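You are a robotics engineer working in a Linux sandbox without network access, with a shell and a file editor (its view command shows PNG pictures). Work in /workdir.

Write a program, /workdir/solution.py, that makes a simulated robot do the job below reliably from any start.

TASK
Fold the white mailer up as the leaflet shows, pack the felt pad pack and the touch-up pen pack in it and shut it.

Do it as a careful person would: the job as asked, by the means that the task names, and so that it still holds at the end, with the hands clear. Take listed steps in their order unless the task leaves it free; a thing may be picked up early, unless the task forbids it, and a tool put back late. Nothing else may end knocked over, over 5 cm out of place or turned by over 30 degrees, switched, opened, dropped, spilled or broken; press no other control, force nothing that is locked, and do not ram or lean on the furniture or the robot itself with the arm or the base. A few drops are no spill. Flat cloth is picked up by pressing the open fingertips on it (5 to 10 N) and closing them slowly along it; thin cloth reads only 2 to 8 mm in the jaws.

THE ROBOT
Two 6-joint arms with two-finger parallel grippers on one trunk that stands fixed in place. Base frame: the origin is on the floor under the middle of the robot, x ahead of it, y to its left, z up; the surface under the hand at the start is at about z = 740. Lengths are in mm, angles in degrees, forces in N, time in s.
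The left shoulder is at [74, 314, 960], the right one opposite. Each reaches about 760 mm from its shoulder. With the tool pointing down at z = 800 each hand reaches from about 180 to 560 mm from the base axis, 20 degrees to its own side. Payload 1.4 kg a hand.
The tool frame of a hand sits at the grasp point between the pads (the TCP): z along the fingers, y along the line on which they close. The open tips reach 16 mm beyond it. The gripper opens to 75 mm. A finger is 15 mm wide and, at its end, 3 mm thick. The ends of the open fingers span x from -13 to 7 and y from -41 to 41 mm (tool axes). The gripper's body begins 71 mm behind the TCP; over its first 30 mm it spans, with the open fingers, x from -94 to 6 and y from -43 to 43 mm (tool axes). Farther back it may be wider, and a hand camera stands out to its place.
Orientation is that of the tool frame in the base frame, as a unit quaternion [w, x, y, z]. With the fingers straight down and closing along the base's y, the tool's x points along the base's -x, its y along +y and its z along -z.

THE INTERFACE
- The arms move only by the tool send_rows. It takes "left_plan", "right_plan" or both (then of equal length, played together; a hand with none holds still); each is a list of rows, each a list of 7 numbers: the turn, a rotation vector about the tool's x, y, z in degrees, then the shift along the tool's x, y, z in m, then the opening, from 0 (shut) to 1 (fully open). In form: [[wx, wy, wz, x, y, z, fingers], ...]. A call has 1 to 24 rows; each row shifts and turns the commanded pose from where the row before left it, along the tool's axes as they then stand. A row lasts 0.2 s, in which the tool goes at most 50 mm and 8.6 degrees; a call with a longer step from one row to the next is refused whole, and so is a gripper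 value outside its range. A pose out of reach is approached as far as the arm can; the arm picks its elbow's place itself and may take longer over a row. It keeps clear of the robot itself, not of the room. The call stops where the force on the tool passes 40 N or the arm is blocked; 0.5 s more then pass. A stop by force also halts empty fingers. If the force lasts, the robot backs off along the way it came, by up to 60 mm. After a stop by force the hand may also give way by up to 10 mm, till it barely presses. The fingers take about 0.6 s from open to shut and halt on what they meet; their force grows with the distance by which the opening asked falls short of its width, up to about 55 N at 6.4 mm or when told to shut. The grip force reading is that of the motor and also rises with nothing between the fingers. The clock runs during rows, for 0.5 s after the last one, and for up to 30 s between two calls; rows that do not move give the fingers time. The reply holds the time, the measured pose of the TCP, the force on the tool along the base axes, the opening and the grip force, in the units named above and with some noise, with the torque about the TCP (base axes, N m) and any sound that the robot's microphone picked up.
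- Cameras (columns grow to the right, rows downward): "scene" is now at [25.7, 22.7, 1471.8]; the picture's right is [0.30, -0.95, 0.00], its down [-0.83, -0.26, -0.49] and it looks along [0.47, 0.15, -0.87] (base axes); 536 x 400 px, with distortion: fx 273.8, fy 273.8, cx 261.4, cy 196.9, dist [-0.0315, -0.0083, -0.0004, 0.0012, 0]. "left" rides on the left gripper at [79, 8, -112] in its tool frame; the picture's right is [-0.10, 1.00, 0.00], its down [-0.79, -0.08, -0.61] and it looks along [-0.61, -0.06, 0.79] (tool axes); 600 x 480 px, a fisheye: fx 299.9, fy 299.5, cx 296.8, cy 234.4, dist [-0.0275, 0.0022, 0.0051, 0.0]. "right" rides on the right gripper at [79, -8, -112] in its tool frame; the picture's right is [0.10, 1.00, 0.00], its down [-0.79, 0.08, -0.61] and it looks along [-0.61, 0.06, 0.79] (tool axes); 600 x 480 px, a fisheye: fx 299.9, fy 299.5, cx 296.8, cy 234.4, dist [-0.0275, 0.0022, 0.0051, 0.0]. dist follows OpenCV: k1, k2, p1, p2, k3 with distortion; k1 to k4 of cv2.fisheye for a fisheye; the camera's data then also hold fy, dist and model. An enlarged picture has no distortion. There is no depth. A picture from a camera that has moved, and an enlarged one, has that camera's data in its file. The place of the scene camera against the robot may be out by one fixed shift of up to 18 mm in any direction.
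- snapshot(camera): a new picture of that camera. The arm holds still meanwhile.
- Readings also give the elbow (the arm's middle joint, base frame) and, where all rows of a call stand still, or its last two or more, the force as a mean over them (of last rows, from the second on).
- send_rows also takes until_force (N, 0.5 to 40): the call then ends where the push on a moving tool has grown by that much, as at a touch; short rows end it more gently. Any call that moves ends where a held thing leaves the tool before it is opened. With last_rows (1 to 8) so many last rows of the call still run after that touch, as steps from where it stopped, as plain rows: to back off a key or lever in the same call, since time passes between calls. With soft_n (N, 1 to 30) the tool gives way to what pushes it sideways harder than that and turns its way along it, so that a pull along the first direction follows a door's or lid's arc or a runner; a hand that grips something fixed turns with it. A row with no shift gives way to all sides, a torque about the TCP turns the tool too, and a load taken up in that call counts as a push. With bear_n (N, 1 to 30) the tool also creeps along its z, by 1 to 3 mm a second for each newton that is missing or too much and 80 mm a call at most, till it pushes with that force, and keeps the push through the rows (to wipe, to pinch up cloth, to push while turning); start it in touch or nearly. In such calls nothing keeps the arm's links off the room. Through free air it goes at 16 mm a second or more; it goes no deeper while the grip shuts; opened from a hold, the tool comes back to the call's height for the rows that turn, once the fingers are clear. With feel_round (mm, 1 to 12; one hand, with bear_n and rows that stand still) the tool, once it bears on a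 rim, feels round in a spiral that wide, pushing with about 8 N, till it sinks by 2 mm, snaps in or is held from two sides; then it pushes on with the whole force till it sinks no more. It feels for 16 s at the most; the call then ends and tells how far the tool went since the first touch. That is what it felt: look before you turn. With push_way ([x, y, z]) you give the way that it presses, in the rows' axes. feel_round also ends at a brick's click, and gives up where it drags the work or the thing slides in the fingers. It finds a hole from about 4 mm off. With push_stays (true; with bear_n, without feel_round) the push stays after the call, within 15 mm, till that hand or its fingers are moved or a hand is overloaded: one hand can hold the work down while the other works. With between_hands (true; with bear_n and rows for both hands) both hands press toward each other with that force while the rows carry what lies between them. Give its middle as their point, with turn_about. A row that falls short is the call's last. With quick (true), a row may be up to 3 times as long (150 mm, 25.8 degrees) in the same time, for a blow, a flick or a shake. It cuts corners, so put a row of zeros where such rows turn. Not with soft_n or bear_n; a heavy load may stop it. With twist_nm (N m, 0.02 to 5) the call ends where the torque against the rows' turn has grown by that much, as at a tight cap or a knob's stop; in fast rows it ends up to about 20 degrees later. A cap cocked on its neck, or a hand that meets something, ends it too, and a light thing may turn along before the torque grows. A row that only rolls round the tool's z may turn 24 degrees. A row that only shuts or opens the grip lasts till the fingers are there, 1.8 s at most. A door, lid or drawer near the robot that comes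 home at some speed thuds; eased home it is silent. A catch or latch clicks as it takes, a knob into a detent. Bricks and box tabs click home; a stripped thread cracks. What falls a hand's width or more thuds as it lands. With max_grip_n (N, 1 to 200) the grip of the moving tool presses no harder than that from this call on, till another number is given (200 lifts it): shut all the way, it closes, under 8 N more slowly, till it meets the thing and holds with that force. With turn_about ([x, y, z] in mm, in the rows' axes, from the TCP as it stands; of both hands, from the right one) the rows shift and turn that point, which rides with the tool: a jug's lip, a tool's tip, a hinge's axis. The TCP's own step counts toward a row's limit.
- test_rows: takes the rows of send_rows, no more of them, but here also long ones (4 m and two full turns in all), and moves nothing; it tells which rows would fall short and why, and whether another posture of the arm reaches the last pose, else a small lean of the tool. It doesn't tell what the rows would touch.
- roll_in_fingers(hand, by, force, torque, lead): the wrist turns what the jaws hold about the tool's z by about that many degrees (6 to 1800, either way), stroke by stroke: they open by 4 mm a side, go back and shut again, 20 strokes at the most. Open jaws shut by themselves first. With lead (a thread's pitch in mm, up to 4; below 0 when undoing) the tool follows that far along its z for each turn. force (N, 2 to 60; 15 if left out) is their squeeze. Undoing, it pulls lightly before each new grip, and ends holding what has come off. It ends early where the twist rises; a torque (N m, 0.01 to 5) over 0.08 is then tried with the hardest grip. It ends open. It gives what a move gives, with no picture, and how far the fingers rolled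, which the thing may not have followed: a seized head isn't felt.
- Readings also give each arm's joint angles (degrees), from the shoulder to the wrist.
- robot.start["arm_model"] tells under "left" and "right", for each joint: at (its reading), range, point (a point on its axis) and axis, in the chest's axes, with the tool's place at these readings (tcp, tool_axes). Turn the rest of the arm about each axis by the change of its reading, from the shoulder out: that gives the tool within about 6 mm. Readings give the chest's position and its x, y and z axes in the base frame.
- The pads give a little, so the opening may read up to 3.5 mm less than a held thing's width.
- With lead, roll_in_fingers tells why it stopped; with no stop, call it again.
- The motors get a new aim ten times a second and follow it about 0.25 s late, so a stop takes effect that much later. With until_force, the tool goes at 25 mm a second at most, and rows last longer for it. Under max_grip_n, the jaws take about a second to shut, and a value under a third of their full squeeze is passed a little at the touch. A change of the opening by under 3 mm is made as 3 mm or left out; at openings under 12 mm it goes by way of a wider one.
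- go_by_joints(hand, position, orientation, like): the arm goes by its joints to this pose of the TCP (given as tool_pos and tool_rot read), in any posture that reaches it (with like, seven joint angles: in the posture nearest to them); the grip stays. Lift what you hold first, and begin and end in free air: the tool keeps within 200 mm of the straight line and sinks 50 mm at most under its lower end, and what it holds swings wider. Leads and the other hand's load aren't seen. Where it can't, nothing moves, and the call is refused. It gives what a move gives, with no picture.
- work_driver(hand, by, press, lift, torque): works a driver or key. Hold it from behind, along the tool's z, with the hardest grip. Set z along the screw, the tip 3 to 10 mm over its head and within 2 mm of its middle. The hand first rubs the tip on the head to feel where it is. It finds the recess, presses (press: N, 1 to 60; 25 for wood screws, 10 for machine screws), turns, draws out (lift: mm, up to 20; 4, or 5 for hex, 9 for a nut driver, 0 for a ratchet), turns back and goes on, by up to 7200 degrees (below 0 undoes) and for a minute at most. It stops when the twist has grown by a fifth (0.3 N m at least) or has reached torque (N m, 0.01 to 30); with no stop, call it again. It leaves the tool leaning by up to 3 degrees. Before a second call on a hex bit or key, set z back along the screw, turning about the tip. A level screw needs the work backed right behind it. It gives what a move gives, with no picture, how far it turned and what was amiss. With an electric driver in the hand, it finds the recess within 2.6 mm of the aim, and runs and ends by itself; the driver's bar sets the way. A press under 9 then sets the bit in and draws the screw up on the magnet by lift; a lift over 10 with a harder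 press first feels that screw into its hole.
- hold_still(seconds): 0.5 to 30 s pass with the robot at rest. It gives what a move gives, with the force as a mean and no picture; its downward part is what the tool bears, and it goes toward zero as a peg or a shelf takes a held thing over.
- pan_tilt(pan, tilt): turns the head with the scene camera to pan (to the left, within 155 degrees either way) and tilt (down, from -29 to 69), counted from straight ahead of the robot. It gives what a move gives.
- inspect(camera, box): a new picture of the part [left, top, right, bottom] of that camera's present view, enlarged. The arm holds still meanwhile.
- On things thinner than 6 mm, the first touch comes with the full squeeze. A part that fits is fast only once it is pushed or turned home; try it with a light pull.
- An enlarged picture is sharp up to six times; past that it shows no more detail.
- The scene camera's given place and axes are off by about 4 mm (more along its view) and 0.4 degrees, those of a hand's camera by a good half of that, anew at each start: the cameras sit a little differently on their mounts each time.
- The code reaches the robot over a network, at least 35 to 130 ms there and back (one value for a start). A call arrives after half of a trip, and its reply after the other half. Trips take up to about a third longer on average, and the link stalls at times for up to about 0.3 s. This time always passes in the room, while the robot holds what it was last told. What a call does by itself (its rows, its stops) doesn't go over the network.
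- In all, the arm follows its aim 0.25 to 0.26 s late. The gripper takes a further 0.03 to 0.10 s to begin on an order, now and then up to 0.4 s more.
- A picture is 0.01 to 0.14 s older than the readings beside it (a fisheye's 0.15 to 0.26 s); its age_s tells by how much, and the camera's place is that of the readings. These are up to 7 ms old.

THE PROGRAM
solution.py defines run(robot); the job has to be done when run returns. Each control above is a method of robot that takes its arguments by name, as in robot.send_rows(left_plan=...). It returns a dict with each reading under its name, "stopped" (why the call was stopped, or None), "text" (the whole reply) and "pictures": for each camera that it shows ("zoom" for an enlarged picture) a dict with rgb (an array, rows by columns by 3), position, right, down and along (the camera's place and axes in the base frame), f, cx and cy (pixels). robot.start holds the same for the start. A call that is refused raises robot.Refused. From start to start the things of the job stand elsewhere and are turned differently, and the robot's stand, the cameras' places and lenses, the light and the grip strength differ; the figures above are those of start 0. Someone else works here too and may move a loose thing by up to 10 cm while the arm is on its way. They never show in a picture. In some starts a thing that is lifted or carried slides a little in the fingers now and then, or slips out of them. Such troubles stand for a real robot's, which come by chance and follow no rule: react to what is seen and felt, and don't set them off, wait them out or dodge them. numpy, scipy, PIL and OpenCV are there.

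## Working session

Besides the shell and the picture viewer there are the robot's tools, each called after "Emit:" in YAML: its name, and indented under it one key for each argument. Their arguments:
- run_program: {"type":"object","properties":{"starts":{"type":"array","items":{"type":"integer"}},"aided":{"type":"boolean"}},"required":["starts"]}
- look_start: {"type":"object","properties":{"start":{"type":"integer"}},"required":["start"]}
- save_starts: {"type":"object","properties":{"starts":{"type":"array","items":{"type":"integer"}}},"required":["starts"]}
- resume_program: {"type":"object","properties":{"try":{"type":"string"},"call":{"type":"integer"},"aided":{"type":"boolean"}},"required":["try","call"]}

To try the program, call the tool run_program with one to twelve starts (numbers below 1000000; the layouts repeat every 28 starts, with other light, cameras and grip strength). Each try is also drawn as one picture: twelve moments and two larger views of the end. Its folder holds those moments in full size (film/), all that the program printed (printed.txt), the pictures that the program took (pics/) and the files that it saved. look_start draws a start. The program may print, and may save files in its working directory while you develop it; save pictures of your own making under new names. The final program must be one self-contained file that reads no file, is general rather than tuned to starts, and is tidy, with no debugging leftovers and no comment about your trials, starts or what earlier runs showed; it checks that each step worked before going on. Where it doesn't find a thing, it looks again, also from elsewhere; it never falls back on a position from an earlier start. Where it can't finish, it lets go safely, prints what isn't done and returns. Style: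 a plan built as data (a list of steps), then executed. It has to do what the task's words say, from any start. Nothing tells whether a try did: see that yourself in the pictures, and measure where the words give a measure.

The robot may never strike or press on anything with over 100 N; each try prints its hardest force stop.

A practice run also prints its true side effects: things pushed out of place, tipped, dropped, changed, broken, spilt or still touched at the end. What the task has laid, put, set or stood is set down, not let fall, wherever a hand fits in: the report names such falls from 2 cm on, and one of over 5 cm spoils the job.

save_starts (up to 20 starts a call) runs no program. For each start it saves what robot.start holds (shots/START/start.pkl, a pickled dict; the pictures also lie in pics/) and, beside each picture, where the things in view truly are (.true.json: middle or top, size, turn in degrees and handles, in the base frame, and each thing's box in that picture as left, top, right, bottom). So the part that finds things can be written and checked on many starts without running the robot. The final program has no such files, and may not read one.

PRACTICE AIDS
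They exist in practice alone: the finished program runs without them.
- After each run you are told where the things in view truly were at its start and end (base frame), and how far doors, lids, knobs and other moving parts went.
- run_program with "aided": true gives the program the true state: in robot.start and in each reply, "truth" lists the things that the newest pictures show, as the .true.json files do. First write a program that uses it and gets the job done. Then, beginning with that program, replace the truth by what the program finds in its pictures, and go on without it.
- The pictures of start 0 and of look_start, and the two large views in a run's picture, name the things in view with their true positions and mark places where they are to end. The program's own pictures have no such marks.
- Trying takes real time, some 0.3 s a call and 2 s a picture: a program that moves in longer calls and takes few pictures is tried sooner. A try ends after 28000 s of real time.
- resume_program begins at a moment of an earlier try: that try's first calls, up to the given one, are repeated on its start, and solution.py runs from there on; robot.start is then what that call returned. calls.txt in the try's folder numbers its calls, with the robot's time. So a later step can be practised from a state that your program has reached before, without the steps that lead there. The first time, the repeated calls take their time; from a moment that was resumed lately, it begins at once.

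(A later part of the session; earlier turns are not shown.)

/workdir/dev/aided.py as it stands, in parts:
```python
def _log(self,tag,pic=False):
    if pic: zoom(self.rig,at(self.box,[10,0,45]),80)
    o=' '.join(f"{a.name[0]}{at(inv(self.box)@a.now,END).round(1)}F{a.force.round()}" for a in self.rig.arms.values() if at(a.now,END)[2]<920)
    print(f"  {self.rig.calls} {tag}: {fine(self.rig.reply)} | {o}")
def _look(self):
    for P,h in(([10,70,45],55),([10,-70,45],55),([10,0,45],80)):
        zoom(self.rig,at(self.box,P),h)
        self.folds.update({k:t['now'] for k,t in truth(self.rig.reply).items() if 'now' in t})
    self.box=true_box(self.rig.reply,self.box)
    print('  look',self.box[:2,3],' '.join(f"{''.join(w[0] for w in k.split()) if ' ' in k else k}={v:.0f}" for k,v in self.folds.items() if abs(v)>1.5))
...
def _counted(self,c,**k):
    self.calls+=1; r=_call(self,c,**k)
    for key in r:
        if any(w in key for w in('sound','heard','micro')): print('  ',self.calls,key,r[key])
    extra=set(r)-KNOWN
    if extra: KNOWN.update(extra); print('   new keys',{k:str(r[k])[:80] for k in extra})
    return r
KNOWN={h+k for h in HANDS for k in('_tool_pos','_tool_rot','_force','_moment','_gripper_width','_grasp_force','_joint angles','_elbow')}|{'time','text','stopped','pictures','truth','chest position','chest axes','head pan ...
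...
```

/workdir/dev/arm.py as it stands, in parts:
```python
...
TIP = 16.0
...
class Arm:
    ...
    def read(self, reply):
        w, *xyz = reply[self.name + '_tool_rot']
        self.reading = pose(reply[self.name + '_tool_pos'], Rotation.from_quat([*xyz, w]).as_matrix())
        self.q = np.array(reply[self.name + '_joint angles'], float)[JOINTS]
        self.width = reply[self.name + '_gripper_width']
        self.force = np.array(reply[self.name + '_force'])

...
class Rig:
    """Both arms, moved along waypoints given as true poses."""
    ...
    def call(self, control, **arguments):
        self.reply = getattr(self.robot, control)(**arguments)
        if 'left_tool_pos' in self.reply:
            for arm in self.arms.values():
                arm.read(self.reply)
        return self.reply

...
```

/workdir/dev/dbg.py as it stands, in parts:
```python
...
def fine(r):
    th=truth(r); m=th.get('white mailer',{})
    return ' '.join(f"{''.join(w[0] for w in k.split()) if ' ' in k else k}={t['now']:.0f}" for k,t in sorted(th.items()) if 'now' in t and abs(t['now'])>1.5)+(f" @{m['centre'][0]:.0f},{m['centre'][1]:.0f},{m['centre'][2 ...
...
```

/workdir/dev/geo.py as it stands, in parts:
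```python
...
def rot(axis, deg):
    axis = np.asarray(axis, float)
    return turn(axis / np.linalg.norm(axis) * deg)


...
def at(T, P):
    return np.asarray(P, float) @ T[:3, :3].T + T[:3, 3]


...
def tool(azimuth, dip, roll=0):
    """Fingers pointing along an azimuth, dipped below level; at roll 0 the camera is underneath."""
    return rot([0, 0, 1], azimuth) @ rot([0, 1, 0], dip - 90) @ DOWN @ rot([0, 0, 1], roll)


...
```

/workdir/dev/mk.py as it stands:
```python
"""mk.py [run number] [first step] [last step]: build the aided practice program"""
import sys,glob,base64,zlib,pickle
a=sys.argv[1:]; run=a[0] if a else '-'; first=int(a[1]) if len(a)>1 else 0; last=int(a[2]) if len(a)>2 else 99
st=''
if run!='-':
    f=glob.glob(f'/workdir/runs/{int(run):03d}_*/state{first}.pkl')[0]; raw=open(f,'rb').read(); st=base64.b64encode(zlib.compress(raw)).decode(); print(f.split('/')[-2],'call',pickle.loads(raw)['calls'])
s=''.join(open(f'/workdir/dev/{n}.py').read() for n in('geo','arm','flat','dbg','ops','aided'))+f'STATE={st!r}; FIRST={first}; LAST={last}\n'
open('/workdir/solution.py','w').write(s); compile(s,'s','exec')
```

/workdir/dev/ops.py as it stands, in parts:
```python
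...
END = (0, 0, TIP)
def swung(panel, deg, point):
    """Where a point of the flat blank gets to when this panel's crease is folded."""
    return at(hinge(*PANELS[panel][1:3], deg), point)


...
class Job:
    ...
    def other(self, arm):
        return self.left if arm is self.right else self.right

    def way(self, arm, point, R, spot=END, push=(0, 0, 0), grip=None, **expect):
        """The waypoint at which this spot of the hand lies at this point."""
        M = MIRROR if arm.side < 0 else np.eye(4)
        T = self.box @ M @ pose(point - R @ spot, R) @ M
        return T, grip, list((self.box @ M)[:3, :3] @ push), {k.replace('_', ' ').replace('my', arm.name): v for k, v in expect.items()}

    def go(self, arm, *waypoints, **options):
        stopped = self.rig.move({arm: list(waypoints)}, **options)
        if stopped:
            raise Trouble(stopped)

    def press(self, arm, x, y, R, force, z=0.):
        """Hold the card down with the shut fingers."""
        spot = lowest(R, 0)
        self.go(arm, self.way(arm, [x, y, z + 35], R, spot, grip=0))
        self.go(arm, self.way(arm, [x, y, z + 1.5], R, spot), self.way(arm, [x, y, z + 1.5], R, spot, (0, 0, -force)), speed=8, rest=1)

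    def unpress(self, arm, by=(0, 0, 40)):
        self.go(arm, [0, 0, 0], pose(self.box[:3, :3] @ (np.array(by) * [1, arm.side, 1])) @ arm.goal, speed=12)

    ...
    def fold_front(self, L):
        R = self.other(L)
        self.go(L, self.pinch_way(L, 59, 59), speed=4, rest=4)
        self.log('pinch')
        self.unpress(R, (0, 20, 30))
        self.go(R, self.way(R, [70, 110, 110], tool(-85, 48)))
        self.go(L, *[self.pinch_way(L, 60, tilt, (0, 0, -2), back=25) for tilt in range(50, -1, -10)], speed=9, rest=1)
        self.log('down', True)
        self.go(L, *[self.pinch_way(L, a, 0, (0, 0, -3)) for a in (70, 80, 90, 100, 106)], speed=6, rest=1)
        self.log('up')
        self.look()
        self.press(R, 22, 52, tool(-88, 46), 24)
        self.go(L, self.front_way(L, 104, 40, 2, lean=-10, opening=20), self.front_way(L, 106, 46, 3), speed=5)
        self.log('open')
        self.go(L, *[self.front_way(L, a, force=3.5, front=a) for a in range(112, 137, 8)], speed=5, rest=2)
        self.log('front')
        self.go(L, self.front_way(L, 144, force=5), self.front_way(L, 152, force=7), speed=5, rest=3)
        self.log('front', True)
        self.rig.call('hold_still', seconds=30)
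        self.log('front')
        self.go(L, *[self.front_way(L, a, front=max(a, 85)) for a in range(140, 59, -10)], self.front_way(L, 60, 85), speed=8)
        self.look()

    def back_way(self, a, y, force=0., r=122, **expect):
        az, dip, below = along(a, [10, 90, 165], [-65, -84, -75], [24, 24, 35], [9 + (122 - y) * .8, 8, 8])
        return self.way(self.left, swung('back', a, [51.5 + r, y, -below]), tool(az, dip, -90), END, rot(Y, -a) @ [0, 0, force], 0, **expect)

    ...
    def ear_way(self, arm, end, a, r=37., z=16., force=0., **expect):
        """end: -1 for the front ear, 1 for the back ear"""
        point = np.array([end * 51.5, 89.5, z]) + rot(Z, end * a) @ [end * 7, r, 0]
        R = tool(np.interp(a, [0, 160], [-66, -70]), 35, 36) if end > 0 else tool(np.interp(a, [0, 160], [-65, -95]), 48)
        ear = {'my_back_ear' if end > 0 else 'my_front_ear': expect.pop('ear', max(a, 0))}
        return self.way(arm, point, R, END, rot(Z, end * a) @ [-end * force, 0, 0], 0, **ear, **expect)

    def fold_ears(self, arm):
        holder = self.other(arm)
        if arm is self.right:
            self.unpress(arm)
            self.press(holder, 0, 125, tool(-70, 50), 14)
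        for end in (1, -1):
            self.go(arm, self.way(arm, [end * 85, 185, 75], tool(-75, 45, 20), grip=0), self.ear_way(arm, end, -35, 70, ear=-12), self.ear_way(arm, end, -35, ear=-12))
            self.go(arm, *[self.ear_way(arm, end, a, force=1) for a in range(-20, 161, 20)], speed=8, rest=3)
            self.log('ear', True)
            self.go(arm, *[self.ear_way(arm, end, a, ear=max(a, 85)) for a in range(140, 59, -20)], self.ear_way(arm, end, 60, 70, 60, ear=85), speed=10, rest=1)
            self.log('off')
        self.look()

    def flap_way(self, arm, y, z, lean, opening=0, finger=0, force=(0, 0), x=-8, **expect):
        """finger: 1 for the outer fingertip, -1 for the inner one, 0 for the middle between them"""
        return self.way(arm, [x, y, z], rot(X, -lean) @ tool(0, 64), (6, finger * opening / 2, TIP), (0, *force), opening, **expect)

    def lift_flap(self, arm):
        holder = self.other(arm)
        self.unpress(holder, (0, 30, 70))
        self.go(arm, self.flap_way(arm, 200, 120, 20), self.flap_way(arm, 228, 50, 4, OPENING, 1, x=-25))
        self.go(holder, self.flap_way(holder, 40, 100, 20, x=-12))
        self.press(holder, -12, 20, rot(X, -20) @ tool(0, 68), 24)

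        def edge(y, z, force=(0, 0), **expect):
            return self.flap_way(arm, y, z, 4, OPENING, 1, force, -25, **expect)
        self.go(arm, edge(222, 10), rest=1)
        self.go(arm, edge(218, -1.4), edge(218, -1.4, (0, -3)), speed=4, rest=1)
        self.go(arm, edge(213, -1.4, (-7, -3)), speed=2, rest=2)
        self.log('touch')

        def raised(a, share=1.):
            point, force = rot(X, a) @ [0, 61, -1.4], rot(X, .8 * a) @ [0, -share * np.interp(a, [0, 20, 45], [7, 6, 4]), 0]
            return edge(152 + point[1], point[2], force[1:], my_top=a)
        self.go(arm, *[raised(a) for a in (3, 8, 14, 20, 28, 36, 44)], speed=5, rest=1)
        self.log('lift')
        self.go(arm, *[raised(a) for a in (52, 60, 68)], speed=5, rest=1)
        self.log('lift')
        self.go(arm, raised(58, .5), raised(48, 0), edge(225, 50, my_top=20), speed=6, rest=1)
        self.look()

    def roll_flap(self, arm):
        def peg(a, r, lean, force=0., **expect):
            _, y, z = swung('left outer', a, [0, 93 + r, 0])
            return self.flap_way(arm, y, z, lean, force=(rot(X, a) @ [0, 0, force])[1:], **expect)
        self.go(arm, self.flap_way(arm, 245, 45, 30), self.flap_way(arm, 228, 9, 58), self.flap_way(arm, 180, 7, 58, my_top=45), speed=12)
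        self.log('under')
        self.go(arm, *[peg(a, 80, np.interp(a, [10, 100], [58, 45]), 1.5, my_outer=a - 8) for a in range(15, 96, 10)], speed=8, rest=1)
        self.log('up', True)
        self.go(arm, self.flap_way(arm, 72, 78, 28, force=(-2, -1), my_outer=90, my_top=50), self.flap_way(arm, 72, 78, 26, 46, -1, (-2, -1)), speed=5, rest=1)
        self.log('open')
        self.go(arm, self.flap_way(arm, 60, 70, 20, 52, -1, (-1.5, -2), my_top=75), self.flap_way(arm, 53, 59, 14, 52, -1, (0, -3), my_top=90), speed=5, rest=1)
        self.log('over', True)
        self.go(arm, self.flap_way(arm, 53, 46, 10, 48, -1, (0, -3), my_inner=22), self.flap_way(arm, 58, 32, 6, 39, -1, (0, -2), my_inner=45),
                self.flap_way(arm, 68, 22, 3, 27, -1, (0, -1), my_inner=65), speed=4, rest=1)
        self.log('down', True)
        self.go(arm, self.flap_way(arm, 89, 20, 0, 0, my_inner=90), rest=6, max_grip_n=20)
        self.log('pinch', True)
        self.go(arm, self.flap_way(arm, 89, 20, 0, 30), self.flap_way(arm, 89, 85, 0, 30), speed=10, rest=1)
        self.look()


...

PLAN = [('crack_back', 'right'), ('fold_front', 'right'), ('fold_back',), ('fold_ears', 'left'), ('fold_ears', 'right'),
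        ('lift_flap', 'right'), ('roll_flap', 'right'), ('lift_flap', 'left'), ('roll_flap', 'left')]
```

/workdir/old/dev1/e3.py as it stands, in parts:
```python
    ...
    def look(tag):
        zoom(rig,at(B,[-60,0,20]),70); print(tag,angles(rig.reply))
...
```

View /tmp/m.png

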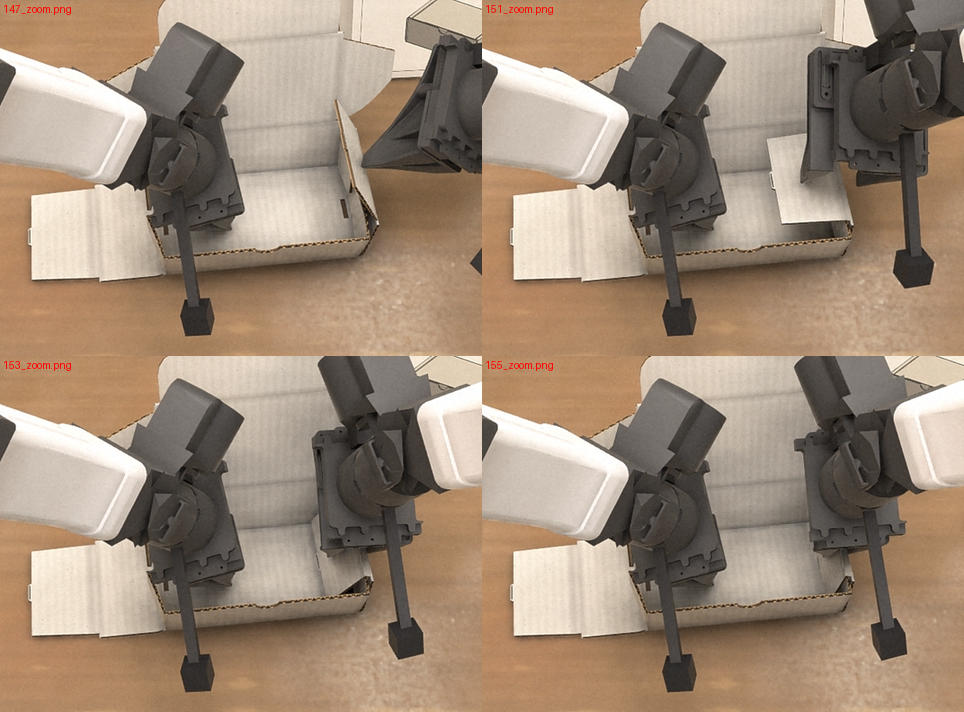

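```bash
cd /workdir/dev; python3 - <<'E'
s=open('ops.py').read()
s=s.replace("""        self.log('pinch', True)
        self.go(arm, self.flap_way(arm, 89, 20, 0, 30)""","""        self.log('pinch')
        self.rig.call('hold_still', seconds=1)
        self.log('pinch')
        self.go(arm, self.flap_way(arm, 89, 20, 0, 0, force=(0, -12)), rest=4)
        self.log('push')
        self.go(arm, self.flap_way(arm, 89, 16, 0, 0, force=(0, -22)), rest=4)
        self.log('push')
        self.go(arm, self.flap_way(arm, 89, 16, 0, 0, force=(0, -22)), rest=6, max_grip_n=50)
        self.log('hard', True)
        self.go(arm, [0, 0, 0])
        self.go(arm, self.flap_way(arm, 89, 20, 0, 30)""")
open('ops.py','w').write(s)
s=open('aided.py').read()
s=s.replace("""F{a.force.round()}" for a in self.rig.arms.values() if at(a.now,END)[2]<920)""","""F{a.force.round()}w{a.width:.0f}" for a in self.rig.arms.values() if at(a.now,END)[2]<920 and a in self.rig.moved)""")
s=s.replace("{fine(self.rig.reply)} | {o}\")","{news(self)} | {o}\")")
s=s.replace("def _look(self):","""def news(self):
    now=fine(self.rig.reply).split(); seen=SEEN.copy(); SEEN.update({re.match('[a-z]+=|.',w).group():w for w in now})
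    return ' '.join(w for w in now if w not in seen.values())
SEEN={}
import re
_play=Rig.play
def _played(self,plans,**k):
    self.moved=list(plans); return _play(self,plans,**k)
Rig.play=_played
def _look(self):""")
s=s.replace("""    if extra: KNOWN.update(extra); print('   new keys',{k:str(r[k])[:80] for k in extra})""","""    extra={k for k in extra if not any(w in k for w in('joints allow','mean force','times; it'))}
    if extra: print('   ',self.calls,{k:str(r[k])[:80] for k in extra})""").replace("""    for key in r:
        if any(w in key for w in('sound','heard','micro')): print('  ',self.calls,key,r[key])
""","")
open('aided.py','w').write(s)
E
python3 mk.py 41 6 7
```

```text
041_start6 call 113
```

Emit:
resume_program:
  try: "041_start6"
  call: 113
  aided: true

```text
start 6: the program ran to its end; ended at 305 s after 19 calls; force stops 0; side effects: ck box is still touched; picture: runs/042_start6/film.png
truly, at the start (base frame, mm): white mailer middle [450.0, -18.0, 741.0], turned -83.0 degrees; felt pad pack middle [523.0, -311.0, 748.0], turned -80.0 degrees; white mailer inside top [454.0, -18.0, 743.0], turned -83.0 degrees; touch-up pen pack middle [541.0, 303.0, 748.0], turned -81.0 degrees; white mailer right front ear middle [385.0, -139.0, 741.0], turned to -0.0 degrees (shut 90.0, open 0.0); white mailer front wall middle [370.0, -28.0, 741.0], turned to 0.0 degrees (shut 90.0, open 0.0); white mailer right outer wall middle [464.0, -140.0, 741.0], turned to -0.0 degrees (shut 90.0, open 0.0); white mailer right wall top middle [468.0, -172.0, 741.0], turned to -0.0 degrees (shut 90.0, open 0.0); white mailer right inner wall middle [472.0, -203.0, 741.0], turned to -0.0 degrees (shut 90.0, open 0.0); white mailer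 left front ear middle [359.0, 84.0, 741.0], turned to -0.0 degrees (shut 90.0, open 0.0); white mailer right back ear middle [542.0, -121.0, 741.0], turned to 0.0 degrees (shut 90.0, open 0.0); white mailer back wall middle [530.0, -9.0, 741.0], turned to -0.0 degrees (shut 90.0, open 0.0); white mailer left outer wall middle [436.0, 103.0, 741.0], turned to -0.0 degrees (shut 90.0, open 0.0); white mailer left wall top middle [432.0, 135.0, 741.0], turned to -0.0 degrees (shut 90.0, open 0.0); white mailer left back ear middle [516.0, 102.0, 741.0], turned to 0.0 degrees (shut 90.0, open 0.0); white mailer right lid wing middle [621.0, -102.0, 741.0], turned to 0.0 degrees (shut 90.0, open 0.0)
truly, at the end (base frame, mm): white mailer middle [459.0, -32.0, 741.0], turned -84.0 degrees; felt pad pack middle [523.0, -311.0, 748.0], turned -80.0 degrees; white mailer inside top [463.0, -32.0, 743.0], turned -84.0 degrees; touch-up pen pack middle [541.0, 303.0, 748.0], turned -81.0 degrees; white mailer right inner wall middle [471.0, -136.0, 805.0], turned to 71.0 degrees (shut 90.0, open 0.0); white mailer front wall middle [403.0, -39.0, 770.0], turned to 79.2 degrees (shut 90.0, open 0.0); white mailer right wall top middle [474.0, -161.0, 790.0], turned to 34.8 degrees (shut 90.0, open 0.0); white mailer left front ear middle [414.0, 59.0, 773.0], turned to 75.0 degrees (shut 90.0, open 0.0); white mailer right front ear middle [435.0, -130.0, 773.0], turned to 79.2 degrees (shut 90.0, open 0.0); white mailer back wall middle [516.0, -26.0, 770.0], turned to 79.3 degrees (shut 90.0, open 0.0); white mailer left back ear middle [484.0, 66.0, 773.0], turned to 76.0 degrees (shut 90.0, open 0.0); white mailer right lid wing middle [543.0, -127.0, 848.0], turned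 to 0.2 degrees (shut 90.0, open 0.0); white mailer right outer wall middle [472.0, -143.0, 764.0], turned to 51.1 degrees (shut 90.0, open 0.0); white mailer right back ear middle [505.0, -122.0, 773.0], turned to 77.9 degrees (shut 90.0, open 0.0); white mailer left outer wall middle [446.0, 90.0, 741.0], turned to 0.0 degrees (shut 90.0, open 0.0); white mailer lid middle [531.0, -24.0, 847.0], turned to -0.8 degrees (shut 90.0, open 0.0)
truly, parts that move: white mailer right front ear turns from 90 (shut) to 0 (open) degrees: -0 at the start, -0 to 93.8 on the way, 79.2 at the end; white mailer front wall turns from 90 (shut) to 0 (open) degrees: 0 at the start, 0 to 79.2 on the way, 79.2 at the end; white mailer right outer wall turns from 90 (shut) to 0 (open) degrees: -0 at the start, -0 to 90.5 on the way, 51.1 at the end; white mailer right wall top turns from 90 (shut) to 0 (open) degrees: -0 at the start, -0 to 64.2 on the way, 34.8 at the end; white mailer right inner wall turns from 90 (shut) to 0 (open) degrees: -0 at the start, -0 to 121.4 on the way, 71 at the end; white mailer left front ear turns from 90 (shut) to 0 (open) degrees: -0 at the start, -0 to 75 on the way, 75 at the end; white mailer right back ear turns from 90 (shut) to 0 (open) degrees: 0 at the start, 0 to 93.7 on the way, 77.9 at the end; white mailer back wall turns from 90 (shut) to 0 (open) degrees: -0 at the start, -0 to 79.3 on the way, 79.3 at the end
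== 6 roll_flap ['right'] call 113
  114 under: back=78 front=77 lbe=76 lfe=75 lw=14 rbe=75 rfe=79 ri=3 ro=4 rt=22 @459,-32,741 y6 t0 | r[  -2.3 -185.4    8.3]F[-0. -1.  1.]w0
  116 up: back=77 rbe=88 rfe=88 ri=5 ro=84 rt=27 | r[ -1.5 -87.9  82.8]F[ 2. -1. -1.]w0
  117 open: rbe=91 rfe=91 ri=10 ro=90 rt=38 | r[ -0.8 -88.1  74.9]F[-1. -1.  2.]w46
  119 over: rbe=94 rfe=94 ri=30 rt=61 | r[ -1.6 -79.2  56.2]F[-2. -2.  4.]w52
  121 down: back=78 rbe=89 rfe=89 ri=88 ro=88 rt=64 | r[  0.1 -79.5  27.8]F[0. 0. 3.]w27
  122 pinch: front=78 ri=113 ro=90 rt=60 | r[  1.  -87.1  25.9]F[-1. -0.  6.]w13
  123 pinch: rbe=90 rfe=90 ri=118 rt=58 | r[  0.9 -87.7  25.9]F[2. 1. 4.]w10
  124 push: back=79 front=79 ri=121 | r[ -1.1 -88.3  23.3]F[-1. -1. 14.]w9
  125 push: ri=120 rt=59 | r[ -6.  -90.   16.3]F[-1.  1. 25.]w9
  127 hard:  | r[ -5.8 -89.8  16.5]F[-2.  0. 25.]w8
  look [459.4 -32.2] front=79 back=79 lfe=75 lbe=76 lw=14 rfe=79 rbe=78 ro=51 rt=35 ri=71
== end call 132
```

```bash
cd /workdir/dev; python3 - <<'E'
s=open('ops.py').read()
a=s.index("    def fold_ears"); b=s.index("    def flap_way")
s=s[:a]+'''    def fold_ears(self, arm):
        holder = self.other(arm)
        self.unpress(arm)
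        self.press(holder, 0, 128, tool(-70, 50), 14)
        for end in (1, -1):
            self.go(arm, self.way(arm, [end * 85, 185, 75], tool(-75, 45, 20), grip=0), self.ear_way(arm, end, -35, 70, ear=-12), self.ear_way(arm, end, -35, ear=-12))
            self.go(arm, *[self.ear_way(arm, end, a, force=1.5, ear=max(a - 12, 0)) for a in range(-20, 181, 20)], speed=8, rest=3)
            self.log('ear', True)
            self.go(arm, *[self.ear_way(arm, end, a, ear=max(a - 12, 85)) for a in range(160, 59, -20)], self.ear_way(arm, end, 60, 70, 60, ear=85), speed=10, rest=1)
            self.log('off')
        self.look()

    def square_walls(self):
        L = self.left

        def front(a, z=44, **expect):
            return self.way(L, swung('front', a, [-51.5 - z, 60, -4.5]), rot(Y, -25) @ tool(-90, 62), (6, 0, TIP), grip=0, **expect)
        self.go(L, self.way(L, [-85, 110, 85], rot(Y, -25) @ tool(-90, 62)), front(62))
        self.go(L, front(80), front(97, front=92), speed=5, rest=2)
        self.log('front')
        self.go(L, front(80, front=86), front(66), speed=4, rest=1)
        self.log('off')
        self.go(L, self.way(L, [-60, 160, 100], tool(-80, 50)), self.way(L, [40, 175, 110], tool(-80, 35, -60)), self.back_way(64, 175, r=100), self.back_way(64, 68, r=100))
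        self.go(L, self.back_way(80, 68, r=100), self.back_way(100, 68, r=100, back=92), speed=7, rest=2)
        self.log('back')
        self.go(L, self.back_way(80, 68, r=100, back=86), self.back_way(66, 68, r=100), speed=6)
        self.go(L, self.back_way(64, 175, r=100))
        self.look()

'''+s[b:]
s=s.replace("""('fold_ears', 'left'), ('fold_ears', 'right'),
        ('lift_flap', 'right'), ('roll_flap', 'right'), ('lift_flap', 'left'), ('roll_flap', 'left')]""","""('fold_ears', 'right'), ('fold_ears', 'left'),
        ('square_walls',), ('lift_flap', 'left'), ('roll_flap', 'left'), ('lift_flap', 'right'), ('roll_flap', 'right')]""")
s=s.replace("""        self.go(arm, self.flap_way(arm, 89, 16, 0, 0, force=(0, -22)), rest=4)
        self.log('push')
        self.go(arm, self.flap_way(arm, 89, 16, 0, 0, force=(0, -22)), rest=6, max_grip_n=50)
""","""        self.go(arm, self.flap_way(arm, 89, 16, 0, 0, force=(0, -22)), rest=4)
""")
open('ops.py','w').write(s)
E
python3 dry.py 3 6 459 -32 6 | cut -c1-170; python3 mk.py 40 3 8
```

```text
3 fold_ears ['right'] row 432
   line 153 rows 466-484: Rcam/leaflet:-24@482 Rtip+/right back ear:-6@484 Rcarriage-/right wing:3@482 
   line 154 rows 485-509: Rtip+/right back ear:-7@486 Rcam/leaflet:-2@485 Rbody/right wing:2@506 
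   line 156 rows 510-528: Rtip+/right back ear:-4@517 
   line 154 rows 541-565: Rfinger+/right front ear:-8@562 Rfinger+/front:-5@562 
   line 156 rows 566-584: Rfinger+/right front ear:-5@566 Rfinger+/front:1@566 
4 fold_ears ['left'] row 584
   line 153 rows 603-614: Ltip-/left back ear:-6@614 Lcarriage+/left wing:3@612 
   line 154 rows 615-639: Ltip-/left back ear:-7@616 Lbody/left wing:2@636 
   line 156 rows 640-658: Ltip-/left back ear:-4@647 
   line 154 rows 671-695: Lfinger-/left front ear:-8@692 Lfinger-/front:-5@692 
   line 156 rows 696-714: Lfinger-/left front ear:-5@696 Lfinger-/front:1@696 
5 square_walls [] row 714
   line 171 rows 771-784: Lfinger+/left wing:-11@782 Ltip-/lid:-6@782 Rbody/right wing:-1@782 
   line 173 rows 785-797: Lfinger+/left wing:-11@785 Ltip-/lid:-5@785 Rbody/right wing:-0@785 
6 lift_flap ['left'] row 803
   line 186 rows 839-842: Rfinger+/lid:4@842 Rfinger+/tuck:4@841 Rcarriage-/right wing:6@842 
   line 186 rows 843-853: Rm5/tuck:0@847 Rfinger+/lid:3@845 Rbody/right front ear:3@847 Rcarriage-/right wing:4@847 
   line 198 rows 869-882: Rm5/tuck:0@869 Rfinger+/lid:3@869 Rbody/right front ear:3@869 Rcarriage-/right wing:4@869 
   line 200 rows 883-889: Rm5/tuck:0@883 Rfinger+/lid:3@883 Rbody/right front ear:3@883 Rcarriage-/right wing:4@883 
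   line 202 rows 890-900: Rm5/tuck:0@890 Rfinger+/lid:3@890 Rbody/right front ear:3@890 Rcarriage-/right wing:4@890 
rows 900
040_start6 call 73
```

```bash
cd /workdir/dev; python3 - <<'E'
s=open('ops.py').read()
s=s.replace("""        self.go(holder, self.flap_way(holder, 40, 100, 20, x=-12))
        self.press(holder, -12, 20, rot(X, -20) @ tool(0, 68), 24)
""","""        self.go(holder, self.way(holder, [-15, 50, 100], tool(-66, 54)))
        self.press(holder, -5, 16, tool(-66, 54), 24)
""")
s=s.replace("self.back_way(100, 68, r=100, back=92)","self.back_way(100, 68, r=100, back=92, lid=8)").replace("self.back_way(80, 68, r=100, back=86)","self.back_way(80, 68, r=100, back=86, lid=0)")
open('ops.py','w').write(s)
E
python3 dry.py 5 9 459 -32 6 | cut -c1-170;  python3 dry.py 7 9 440 60 0 | cut -c1-170; python3 mk.py 40 3 8
```

```text
5 square_walls [] row 714
   line 171 rows 771-784: Lfinger+/left wing:-11@782 Rbody/right wing:-8@782 Ltip+/lid:-5@782 
   line 173 rows 785-797: Lfinger+/left wing:-10@785 Rbody/right wing:-7@785 Ltip-/lid:-5@785 
6 lift_flap ['left'] row 803
   line 186 rows 837-847: Rm5/tuck:-1@841 
   line 198 rows 863-876: Rm5/tuck:-1@863 
   line 200 rows 877-883: Rm5/tuck:-1@877 
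   line 202 rows 884-894: Rm5/tuck:-1@884 
7 roll_flap ['left'] row 894
   line 209 rows 895-910: Rm5/tuck:-1@895 
   line 211 rows 911-930: Rm5/tuck:-1@911 Lfinger-/left inner:5@913 
   line 213 rows 931-940: Rm5/tuck:-1@931 
   line 215 rows 941-947: Rm5/tuck:-1@941 Lcarriage-/Rbody:3@946 Lfinger-/tuck:6@946 
   line 217 rows 948-957: Rm5/tuck:-1@948 Lcarriage-/Rcarriage+:1@952 Lcarriage-/Rbody:1@951 Lfinger+/left outer:2@956 Lfinger+/left top:2@956 
   line 220 rows 958-965: Ltip+/left front ear:-6@959 Ltip+/left outer:-6@959 Ltip+/left top:-6@959 Lfinger-/left inner:-4@959 Rm5/tuck:-1@958 
   line 224 rows 966-972: Ltip+/left front ear:-6@966 Ltip+/left outer:-6@966 Ltip+/left top:-6@966 Lfinger-/left inner:-4@966 Lm5/Rm5:1@966 
   line 226 rows 973-978: Ltip+/left front ear:-6@973 Ltip+/left outer:-6@973 Lfinger+/left top:-6@973 Ltip-/left inner:-4@974 Lm5/Rm5:1@974 
   line 228 rows 979-983: Ltip+/left front ear:-6@979 Ltip+/left outer:-6@979 Lfinger+/left top:-6@979 Ltip-/left inner:-4@979 Lm5/Rm5:1@979 
   line 229 rows 984-993: Lm5/Rm5:1@984 Lfinger+/left outer:2@984 Lfinger+/left top:2@984 Lfinger+/left front ear:2@984 Lfinger-/left inner:3@984 
8 lift_flap ['right'] row 993
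   line 184 rows 1002-1017: Rm5/tuck:1@1002 Rbody/lid:3@1004 
9 roll_flap ['right'] row 1091
   line 211 rows 1108-1127: Rfinger+/right inner:5@1110 
   line 215 rows 1138-1144: Lbody/Rcarriage+:3@1143 Rfinger+/tuck:6@1143 
   line 217 rows 1145-1154: Lcarriage-/Rcarriage+:1@1149 Lcarriage-/Rfinger+:1@1150 Rfinger-/right outer:2@1153 Rfinger-/right top:2@1153 Rfinger-/right front ear:3@1153 
   line 220 rows 1155-1162: Rtip-/right front ear:-6@1156 Rtip-/right outer:-6@1156 Rtip-/right top:-6@1156 Rfinger+/right inner:-4@1156 Lm5/Rm5:3@1156 
   line 224 rows 1163-1169: Rtip-/right front ear:-6@1163 Rtip-/right outer:-6@1163 Rtip-/right top:-6@1163 Rfinger+/right inner:-4@1163 Lm5/Rm5:3@1163 
   line 226 rows 1170-1175: Rtip-/right front ear:-6@1170 Rtip-/right outer:-6@1170 Rfinger-/right top:-6@1170 Rtip+/right inner:-4@1171 Lm5/Rm5:2@1171 
   line 228 rows 1176-1180: Rtip-/right front ear:-6@1176 Rtip-/right outer:-6@1176 Rfinger-/right top:-6@1176 Rtip+/right inner:-4@1176 Lm5/Rm5:2@1176 
   line 229 rows 1181-1190: Rfinger-/right outer:2@1181 Rfinger-/right top:2@1181 Rfinger-/right front ear:2@1181 Lm5/Rm5:2@1181 Rfinger+/right inner:3@1181 
rows 1190
7 roll_flap ['left'] row 895
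   line 211 rows 912-931: Lfinger-/left inner:5@914 
   line 215 rows 942-948: Lcarriage-/Rbody:3@947 Lfinger-/tuck:6@947 
   line 217 rows 949-958: Lcarriage-/Rcarriage+:1@953 Lm5/Rm5:1@957 Lcarriage-/Rbody:1@952 Lfinger+/left outer:2@957 Lfinger+/left top:2@957 
   line 220 rows 959-966: Ltip+/left front ear:-6@960 Ltip+/left outer:-6@960 Ltip+/left top:-6@960 Lfinger-/left inner:-4@960 Lm5/Rm5:-2@960 
   line 224 rows 967-973: Ltip+/left front ear:-6@967 Ltip+/left outer:-6@967 Ltip+/left top:-6@967 Lfinger-/left inner:-4@967 Lm5/Rm5:-2@967 
   line 226 rows 974-979: Ltip+/left front ear:-6@974 Ltip+/left outer:-6@974 Lfinger+/left top:-6@974 Ltip-/left inner:-4@975 Lm5/Rm5:-3@975 
   line 228 rows 980-984: Ltip+/left front ear:-6@980 Ltip+/left outer:-6@980 Lfinger+/left top:-6@980 Ltip-/left inner:-4@980 Lm5/Rm5:-3@980 
   line 229 rows 985-994: Lm5/Rm5:-3@985 Lfinger+/left outer:2@985 Lfinger+/left top:2@985 Lfinger+/left front ear:2@985 Lfinger-/left inner:3@985 
8 lift_flap ['right'] row 994
   line 184 rows 1003-1018: Rbody/lid:3@1005 Rbody/tuck:3@1005 
   line 186 rows 1035-1045: Lm5/tuck:1@1039 
   line 198 rows 1061-1074: Lm5/tuck:1@1061 
   line 200 rows 1075-1081: Lm5/tuck:1@1075 
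   line 202 rows 1082-1092: Lm5/tuck:1@1082 
9 roll_flap ['right'] row 1092
   line 209 rows 1093-1108: Lm5/tuck:1@1093 
   line 211 rows 1109-1128: Lm5/tuck:1@1109 Rfinger+/right inner:5@1111 
   line 213 rows 1129-1138: Lm5/tuck:1@1129 
   line 215 rows 1139-1145: Lm5/tuck:1@1139 Lbody/Rcarriage+:3@1144 Rfinger+/tuck:6@1144 
   line 217 rows 1146-1155: Lm5/Rm5:-2@1154 Lm5/tuck:1@1146 Lcarriage-/Rcarriage+:1@1150 Lcarriage-/Rfinger+:1@1151 Rfinger-/right outer:2@1154 
   line 220 rows 1156-1163: Rtip-/right front ear:-6@1157 Rtip-/right outer:-6@1157 Rtip-/right top:-6@1157 Rfinger+/right inner:-4@1157 Lm5/Rm5:-4@1157 
   line 224 rows 1164-1170: Rtip-/right front ear:-6@1164 Rtip-/right outer:-6@1164 Rtip-/right top:-6@1164 Rfinger+/right inner:-4@1164 Lm5/Rm5:-4@1164 
   line 226 rows 1171-1176: Rtip-/right front ear:-6@1171 Rtip-/right outer:-6@1171 Rfinger-/right top:-6@1171 Rtip+/right inner:-4@1172 Lm5/Rm5:-4@1171 
   line 228 rows 1177-1181: Rtip-/right front ear:-6@1177 Rtip-/right outer:-6@1177 Rfinger-/right top:-6@1177 Rtip+/right inner:-4@1177 Lm5/Rm5:-4@1177 
   line 229 rows 1182-1191: Lm5/Rm5:-4@1184 Rfinger-/right outer:2@1182 Rfinger-/right top:2@1182 Rfinger-/right front ear:2@1182 Rfinger+/right inner:3@1182 
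rows 1191
040_start6 call 73
```

```bash
cd /workdir/dev; sed -i 's/self.press(holder, -5, 16, tool(-66, 54), 24)/self.press(holder, -5, 18, tool(-62, 53), 24)/; s/self.press(holder, 0, 128, tool(-70, 50), 14)/self.press(holder, -10, 140, tool(-68, 50), 14)/' ops.py; python3 mk.py 40 3 8
```

```text
040_start6 call 73
```

Emit:
resume_program:
  try: "040_start6"
  call: 73
  aided: true

```text
start 6: the program ran to its end; ended at 334 s after 75 calls; force stops 0; side effects: ck box is still touched; ck box left inner is still touched; picture: runs/043_start6/film.png
truly, at the start (base frame, mm): white mailer middle [450.0, -18.0, 741.0], turned -83.0 degrees; felt pad pack middle [523.0, -311.0, 748.0], turned -80.0 degrees; white mailer inside top [454.0, -18.0, 743.0], turned -83.0 degrees; touch-up pen pack middle [541.0, 303.0, 748.0], turned -81.0 degrees; white mailer right front ear middle [385.0, -139.0, 741.0], turned to -0.0 degrees (shut 90.0, open 0.0); white mailer front wall middle [370.0, -28.0, 741.0], turned to 0.0 degrees (shut 90.0, open 0.0); white mailer right outer wall middle [464.0, -140.0, 741.0], turned to -0.0 degrees (shut 90.0, open 0.0); white mailer right wall top middle [468.0, -172.0, 741.0], turned to -0.0 degrees (shut 90.0, open 0.0); white mailer right inner wall middle [472.0, -203.0, 741.0], turned to -0.0 degrees (shut 90.0, open 0.0); white mailer left front ear middle [359.0, 84.0, 741.0], turned to -0.0 degrees (shut 90.0, open 0.0); white mailer right back ear middle [542.0, -121.0, 741.0], turned to 0.0 degrees (shut 90.0, open 0.0); white mailer back wall middle [530.0, -9.0, 741.0], turned to -0.0 degrees (shut 90.0, open 0.0); white mailer left outer wall middle [436.0, 103.0, 741.0], turned to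 -0.0 degrees (shut 90.0, open 0.0); white mailer left wall top middle [432.0, 135.0, 741.0], turned to -0.0 degrees (shut 90.0, open 0.0); white mailer left back ear middle [516.0, 102.0, 741.0], turned to 0.0 degrees (shut 90.0, open 0.0); white mailer right lid wing middle [621.0, -102.0, 741.0], turned to 0.0 degrees (shut 90.0, open 0.0)
truly, at the end (base frame, mm): white mailer middle [457.0, -28.0, 741.0], turned -83.0 degrees; felt pad pack middle [523.0, -311.0, 748.0], turned -80.0 degrees; white mailer inside top [461.0, -28.0, 743.0], turned -83.0 degrees; touch-up pen pack middle [541.0, 303.0, 748.0], turned -81.0 degrees; white mailer left inner wall middle [444.0, 72.0, 808.0], turned to 42.0 degrees (shut 90.0, open 0.0); white mailer front wall middle [403.0, -35.0, 770.0], turned to 85.1 degrees (shut 90.0, open 0.0); white mailer left wall top middle [441.0, 98.0, 791.0], turned to 56.2 degrees (shut 90.0, open 0.0); white mailer right front ear middle [437.0, -120.0, 771.0], turned to 93.5 degrees (shut 90.0, open 0.0); white mailer left lid wing middle [500.0, 81.0, 850.0], turned to 5.7 degrees (shut 90.0, open 0.0); white mailer back wall middle [510.0, -21.0, 771.0], turned to 86.1 degrees (shut 90.0, open 0.0); white mailer left front ear middle [414.0, 57.0, 771.0], turned to 88.4 degrees (shut 90.0, open 0.0); white mailer right back ear middle [499.0, -112.0, 771.0], turned to 93.8 degrees (shut 90.0, open 0.0); white mailer left outer wall middle [443.0, 82.0, 765.0], turned to 53.2 degrees (shut 90.0, open 0.0); white mailer left back ear middle [476.0, 65.0, 771.0], turned to 89.1 degrees (shut 90.0, open 0.0); white mailer right outer wall middle [473.0, -150.0, 742.0], turned to 0.0 degrees (shut 90.0, open 0.0); white mailer lid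 middle [515.0, -21.0, 849.0], turned to -0.2 degrees (shut 90.0, open 0.0)
truly, parts that move: white mailer right front ear turns from 90 (shut) to 0 (open) degrees: -0 at the start, -17 to 172 on the way, 93.5 at the end; white mailer front wall turns from 90 (shut) to 0 (open) degrees: 0 at the start, 0 to 142.4 on the way, 85.1 at the end; white mailer right outer wall turns from 90 (shut) to 0 (open) degrees: -0 at the start, -0 to 1.1 on the way, 0 at the end; white mailer right wall top turns from 90 (shut) to 0 (open) degrees: -0 at the start, -0 to 1.3 on the way, 1.2 at the end; white mailer right inner wall turns from 90 (shut) to 0 (open) degrees: -0 at the start, -0 to 0.3 on the way, 0.3 at the end; white mailer left front ear turns from 90 (shut) to 0 (open) degrees: -0 at the start, -17 to 172 on the way, 88.4 at the end; white mailer right back ear turns from 90 (shut) to 0 (open) degrees: 0 at the start, -25.5 to 172 on the way, 93.8 at the end; white mailer back wall turns from 90 (shut) to 0 (open) degrees: -0 at the start, -0 to 146.9 on the way, 86.1 at the end
== 3 fold_ears ['right'] call 73
  80 ear: back=69 front=85 lbe=-12 lfe=-6 rbe=172 rfe=-6 rw=6 @457,-29,742 y5 t0 | r[ 46.1 -54.1  17.5]F[-1. -1.  0.]w0
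  81 off: lw=9 rbe=94 | r[  -5.3 -131.2   59.8]F[ 1. -0. -1.]w0
  85 ear: front=75 rfe=172 @460,-29,742 y6 | r[-45.1 -53.6  15.2]F[ 1. -2. -1.]w0
  86 off: rfe=94 | r[   5.3 -131.9   59. ]F[-0.  0. -1.]w0
  look [460.3 -28.7] front=75 back=69 lfe=-6 lbe=-12 lw=9 rfe=94 rbe=94 rw=6
== 4 fold_ears ['left'] call 89
  96 ear: back=75 lbe=172 @461,-29,742 | l[46.2 52.7 16.4]F[-2.  0.  2.]w0
  97 off: lbe=94 | l[ -5.5 130.   58.8]F[ 1. -1. -1.]w0
  101 ear: front=76 lfe=172 @462,-29,742 | l[-46.7  53.8  14.6]F[ 3.  1. -1.]w0
  102 off: lfe=94 | l[  4.5 130.8  58.6]F[ 1.  0. -1.]w0
  look [461.6 -28.9] front=76 back=75 lfe=94 lbe=94 lw=9 rfe=94 rbe=94 rw=6
== 5 square_walls [] call 105
  107 front: front=90 | l[-54.6  54.8  44.7]F[-1. -0.  0.]w0
  108 off: front=85 | l[-75.5  55.1  38.9]F[ 1. -1. -1.]w0
  111 back: back=93 lid=4 @457,-28,742 y7 | l[45.4 69.8 97.3]F[ 3.  2. -1.]w0
  look [457.  -28.4] front=85 back=88 lfe=94 lbe=94 lw=9 rfe=94 rbe=94 rw=6
== 6 lift_flap ['left'] call 116
  124 touch: back=88 @457,-28,741 | l[-20.6 174.4   3.8]F[-2.  6.  7.]w75
  125 lift: li=9 lo=10 lt=10 | l[-21.  164.2  42.3]F[-0.  4. -1.]w75
  126 lift: li=15 lo=6 lt=33 | l[-21.2 147.9  57.1]F[0. 3. 1.]w75
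  look [457.  -28.4] front=85 back=88 lfe=94 lbe=94 lw=9 lt=12 rfe=94 rbe=94 rw=6
== 7 roll_flap ['left'] call 130
  131 under: li=4 lo=5 lt=18 | l[ -0.8 183.6   7.4]F[-0.  2.  1.]w0
  133 up: back=87 li=2 lo=89 lt=19 | l[-1.3 85.9 83.5]F[-2.  1.  1.]w0
  134 open: lbe=96 li=11 lo=91 lt=38 | l[-0.2 87.6 73.6]F[-0.  0.  3.]w46
  136 over: lbe=95 li=12 lo=90 lt=78 | l[-1.2 78.5 55.4]F[-1.  1.  3.]w52
  138 down: back=86 front=86 lbe=89 lfe=89 li=57 lo=89 lt=97 lw=6 | l[ 0.3 79.2 24.5]F[-1.  0.  2.]w27
  139 pinch: li=67 lt=94 | l[ 0.9 82.5 23.9]F[ 2. -1.  3.]w21
  140 pinch: li=68 | l[ 0.9 82.5 23.9]F[ 1. -0.  4.]w20
  141 push: li=70 lt=93 | l[-0.8 82.9 22.1]F[-2.  2. 15.]w20
  143 hard: li=71 lt=92 | l[-4.8 86.9 15.3]F[-1.  2. 28.]w20
  look [457.  -28.4] front=85 back=86 lfe=88 lbe=89 lw=6 lo=53 lt=56 li=42 rfe=94 rbe=94 rw=6
== end call 148
```

```bash
cd /workdir/dev; python3 - <<'E'
s=open('ops.py').read()
a=s.index("        self.go(arm, self.flap_way(arm, 89, 20, 0, 0, my_inner=90), rest=6, max_grip_n=20)"); b=s.index("        self.go(arm, self.flap_way(arm, 89, 20, 0, 30)")
s=s[:a]+"""        self.go(arm, self.flap_way(arm, 86, 20, 0, 0, my_inner=90), rest=6, max_grip_n=35)
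        self.log('pinch')
        self.go(arm, self.flap_way(arm, 88, 20, 0, 0), rest=6, max_grip_n=200)
        self.log('hard')
        self.go(arm, self.flap_way(arm, 89, 20, 0, 0, force=(0, 6)), rest=4)
        self.log('pull', True)
        self.go(arm, [0, 0, 0])
"""+s[b:]
open('ops.py','w').write(s)
E
python3 mk.py 43 7 8
```

```text
043_start6 call 130
```

Emit:
resume_program:
  try: "043_start6"
  call: 130
  aided: true

```text
start 6: the program ran to its end; ended at 333 s after 17 calls; force stops 0; side effects: ck box is still touched; picture: runs/044_start6/film.png
truly, at the start (base frame, mm): white mailer middle [450.0, -18.0, 741.0], turned -83.0 degrees; felt pad pack middle [523.0, -311.0, 748.0], turned -80.0 degrees; white mailer inside top [454.0, -18.0, 743.0], turned -83.0 degrees; touch-up pen pack middle [541.0, 303.0, 748.0], turned -81.0 degrees; white mailer right front ear middle [385.0, -139.0, 741.0], turned to -0.0 degrees (shut 90.0, open 0.0); white mailer front wall middle [370.0, -28.0, 741.0], turned to 0.0 degrees (shut 90.0, open 0.0); white mailer right outer wall middle [464.0, -140.0, 741.0], turned to -0.0 degrees (shut 90.0, open 0.0); white mailer right wall top middle [468.0, -172.0, 741.0], turned to -0.0 degrees (shut 90.0, open 0.0); white mailer right inner wall middle [472.0, -203.0, 741.0], turned to -0.0 degrees (shut 90.0, open 0.0); white mailer left front ear middle [359.0, 84.0, 741.0], turned to -0.0 degrees (shut 90.0, open 0.0); white mailer right back ear middle [542.0, -121.0, 741.0], turned to 0.0 degrees (shut 90.0, open 0.0); white mailer back wall middle [530.0, -9.0, 741.0], turned to -0.0 degrees (shut 90.0, open 0.0); white mailer left outer wall middle [436.0, 103.0, 741.0], turned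 to -0.0 degrees (shut 90.0, open 0.0); white mailer left wall top middle [432.0, 135.0, 741.0], turned to -0.0 degrees (shut 90.0, open 0.0); white mailer left back ear middle [516.0, 102.0, 741.0], turned to 0.0 degrees (shut 90.0, open 0.0); white mailer right lid wing middle [621.0, -102.0, 741.0], turned to 0.0 degrees (shut 90.0, open 0.0)
truly, at the end (base frame, mm): white mailer middle [457.0, -28.0, 741.0], turned -83.0 degrees; felt pad pack middle [523.0, -311.0, 748.0], turned -80.0 degrees; white mailer inside top [461.0, -28.0, 743.0], turned -83.0 degrees; touch-up pen pack middle [541.0, 303.0, 748.0], turned -81.0 degrees; white mailer left inner wall middle [444.0, 72.0, 801.0], turned to 60.2 degrees (shut 90.0, open 0.0); white mailer front wall middle [403.0, -35.0, 770.0], turned to 85.0 degrees (shut 90.0, open 0.0); white mailer left wall top middle [440.0, 99.0, 790.0], turned to 52.1 degrees (shut 90.0, open 0.0); white mailer right front ear middle [437.0, -120.0, 771.0], turned to 93.5 degrees (shut 90.0, open 0.0); white mailer left lid wing middle [500.0, 81.0, 850.0], turned to 5.7 degrees (shut 90.0, open 0.0); white mailer back wall middle [510.0, -21.0, 771.0], turned to 86.1 degrees (shut 90.0, open 0.0); white mailer left front ear middle [414.0, 58.0, 771.0], turned to 88.1 degrees (shut 90.0, open 0.0); white mailer right back ear middle [499.0, -112.0, 771.0], turned to 93.8 degrees (shut 90.0, open 0.0); white mailer left outer wall middle [443.0, 82.0, 764.0], turned to 51.3 degrees (shut 90.0, open 0.0); white mailer left back ear middle [476.0, 65.0, 771.0], turned to 88.9 degrees (shut 90.0, open 0.0); white mailer right outer wall middle [473.0, -150.0, 742.0], turned to 0.0 degrees (shut 90.0, open 0.0); white mailer lid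 middle [515.0, -21.0, 849.0], turned to -0.2 degrees (shut 90.0, open 0.0)
truly, parts that move: white mailer right front ear turns from 90 (shut) to 0 (open) degrees: -0 at the start, -5.7 to 172 on the way, 93.5 at the end; white mailer front wall turns from 90 (shut) to 0 (open) degrees: 0 at the start, 0 to 90.3 on the way, 85 at the end; white mailer right outer wall turns from 90 (shut) to 0 (open) degrees: -0 at the start, -0 to 0.3 on the way, 0 at the end; white mailer right wall top turns from 90 (shut) to 0 (open) degrees: -0 at the start, -0 to 1.3 on the way, 1.2 at the end; white mailer right inner wall turns from 90 (shut) to 0 (open) degrees: -0 at the start, -0 to 0.3 on the way, 0.3 at the end; white mailer left front ear turns from 90 (shut) to 0 (open) degrees: -0 at the start, -5.7 to 172 on the way, 88.1 at the end; white mailer right back ear turns from 90 (shut) to 0 (open) degrees: 0 at the start, -11.8 to 172 on the way, 93.8 at the end; white mailer back wall turns from 90 (shut) to 0 (open) degrees: -0 at the start, -0 to 92.9 on the way, 86.1 at the end
== 7 roll_flap ['left'] call 130
  131 under: back=88 front=85 lbe=94 lfe=94 li=4 lo=5 lt=18 rbe=94 rfe=94 @457,-28,741 y7 t0 | l[ -0.7 183.6   7.2]F[-1.  1.  1.]w0
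  133 up: back=87 li=2 lo=89 lt=19 lw=9 | l[-1.5 86.  83.4]F[-1.  2.  1.]w0
  134 open: lbe=96 li=11 lo=91 lt=38 | l[-0.2 87.5 73.7]F[-0.  0.  3.]w46
  136 over: lbe=95 li=12 lo=90 lt=78 | l[-1.4 78.6 55.2]F[-2.  0.  2.]w52
  138 down: back=86 front=86 lbe=89 lfe=89 li=57 lo=89 lt=97 lw=6 | l[-0.  79.1 24.6]F[1. 1. 2.]w27
  139 pinch: front=85 li=72 lt=91 | l[ 0.3 81.6 24. ]F[-5.  4.  6.]w20
  140 hard: li=80 lo=90 lt=85 | l[ 0.5 82.6 24.1]F[-1.  1.  6.]w18
  142 pull: lbe=90 lfe=90 li=111 lt=69 | l[ 1.5 87.1 25.7]F[-1. -0. -1.]w8
  look [457.  -28.4] front=85 back=86 lfe=88 lbe=89 lw=6 lo=51 lt=52 li=60 rfe=94 rbe=94 rw=6
== end call 147
```

```bash
cd /workdir/dev; python3 - <<'E'
s=open('ops.py').read()
a=s.index("        self.go(arm, self.flap_way(arm, 86, 20, 0, 0, my_inner=90), rest=6, max_grip_n=35)"); b=s.index("        self.go(arm, self.flap_way(arm, 89, 20, 0, 30)")
s=s[:a]+"""        self.go(arm, self.flap_way(arm, 86, 22, 0, 0, my_inner=90), rest=2, max_grip_n=25)
        self.log('pinch')
        self.go(arm, self.flap_way(arm, 89, 24, 0, 0, force=(0, 5)), rest=4)
        self.log('pull')
        for f in (8, 16, 24, 30):
            self.go(arm, self.flap_way(arm, 89, 22, 0, 0, force=(0, -f)), rest=3)
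            self.log('push')
        self.log('push', True)
        self.go(arm, [0, 0, 0])
"""+s[b:]
open('ops.py','w').write(s)
E
python3 mk.py 43 7 8
```

```text
043_start6 call 130
```

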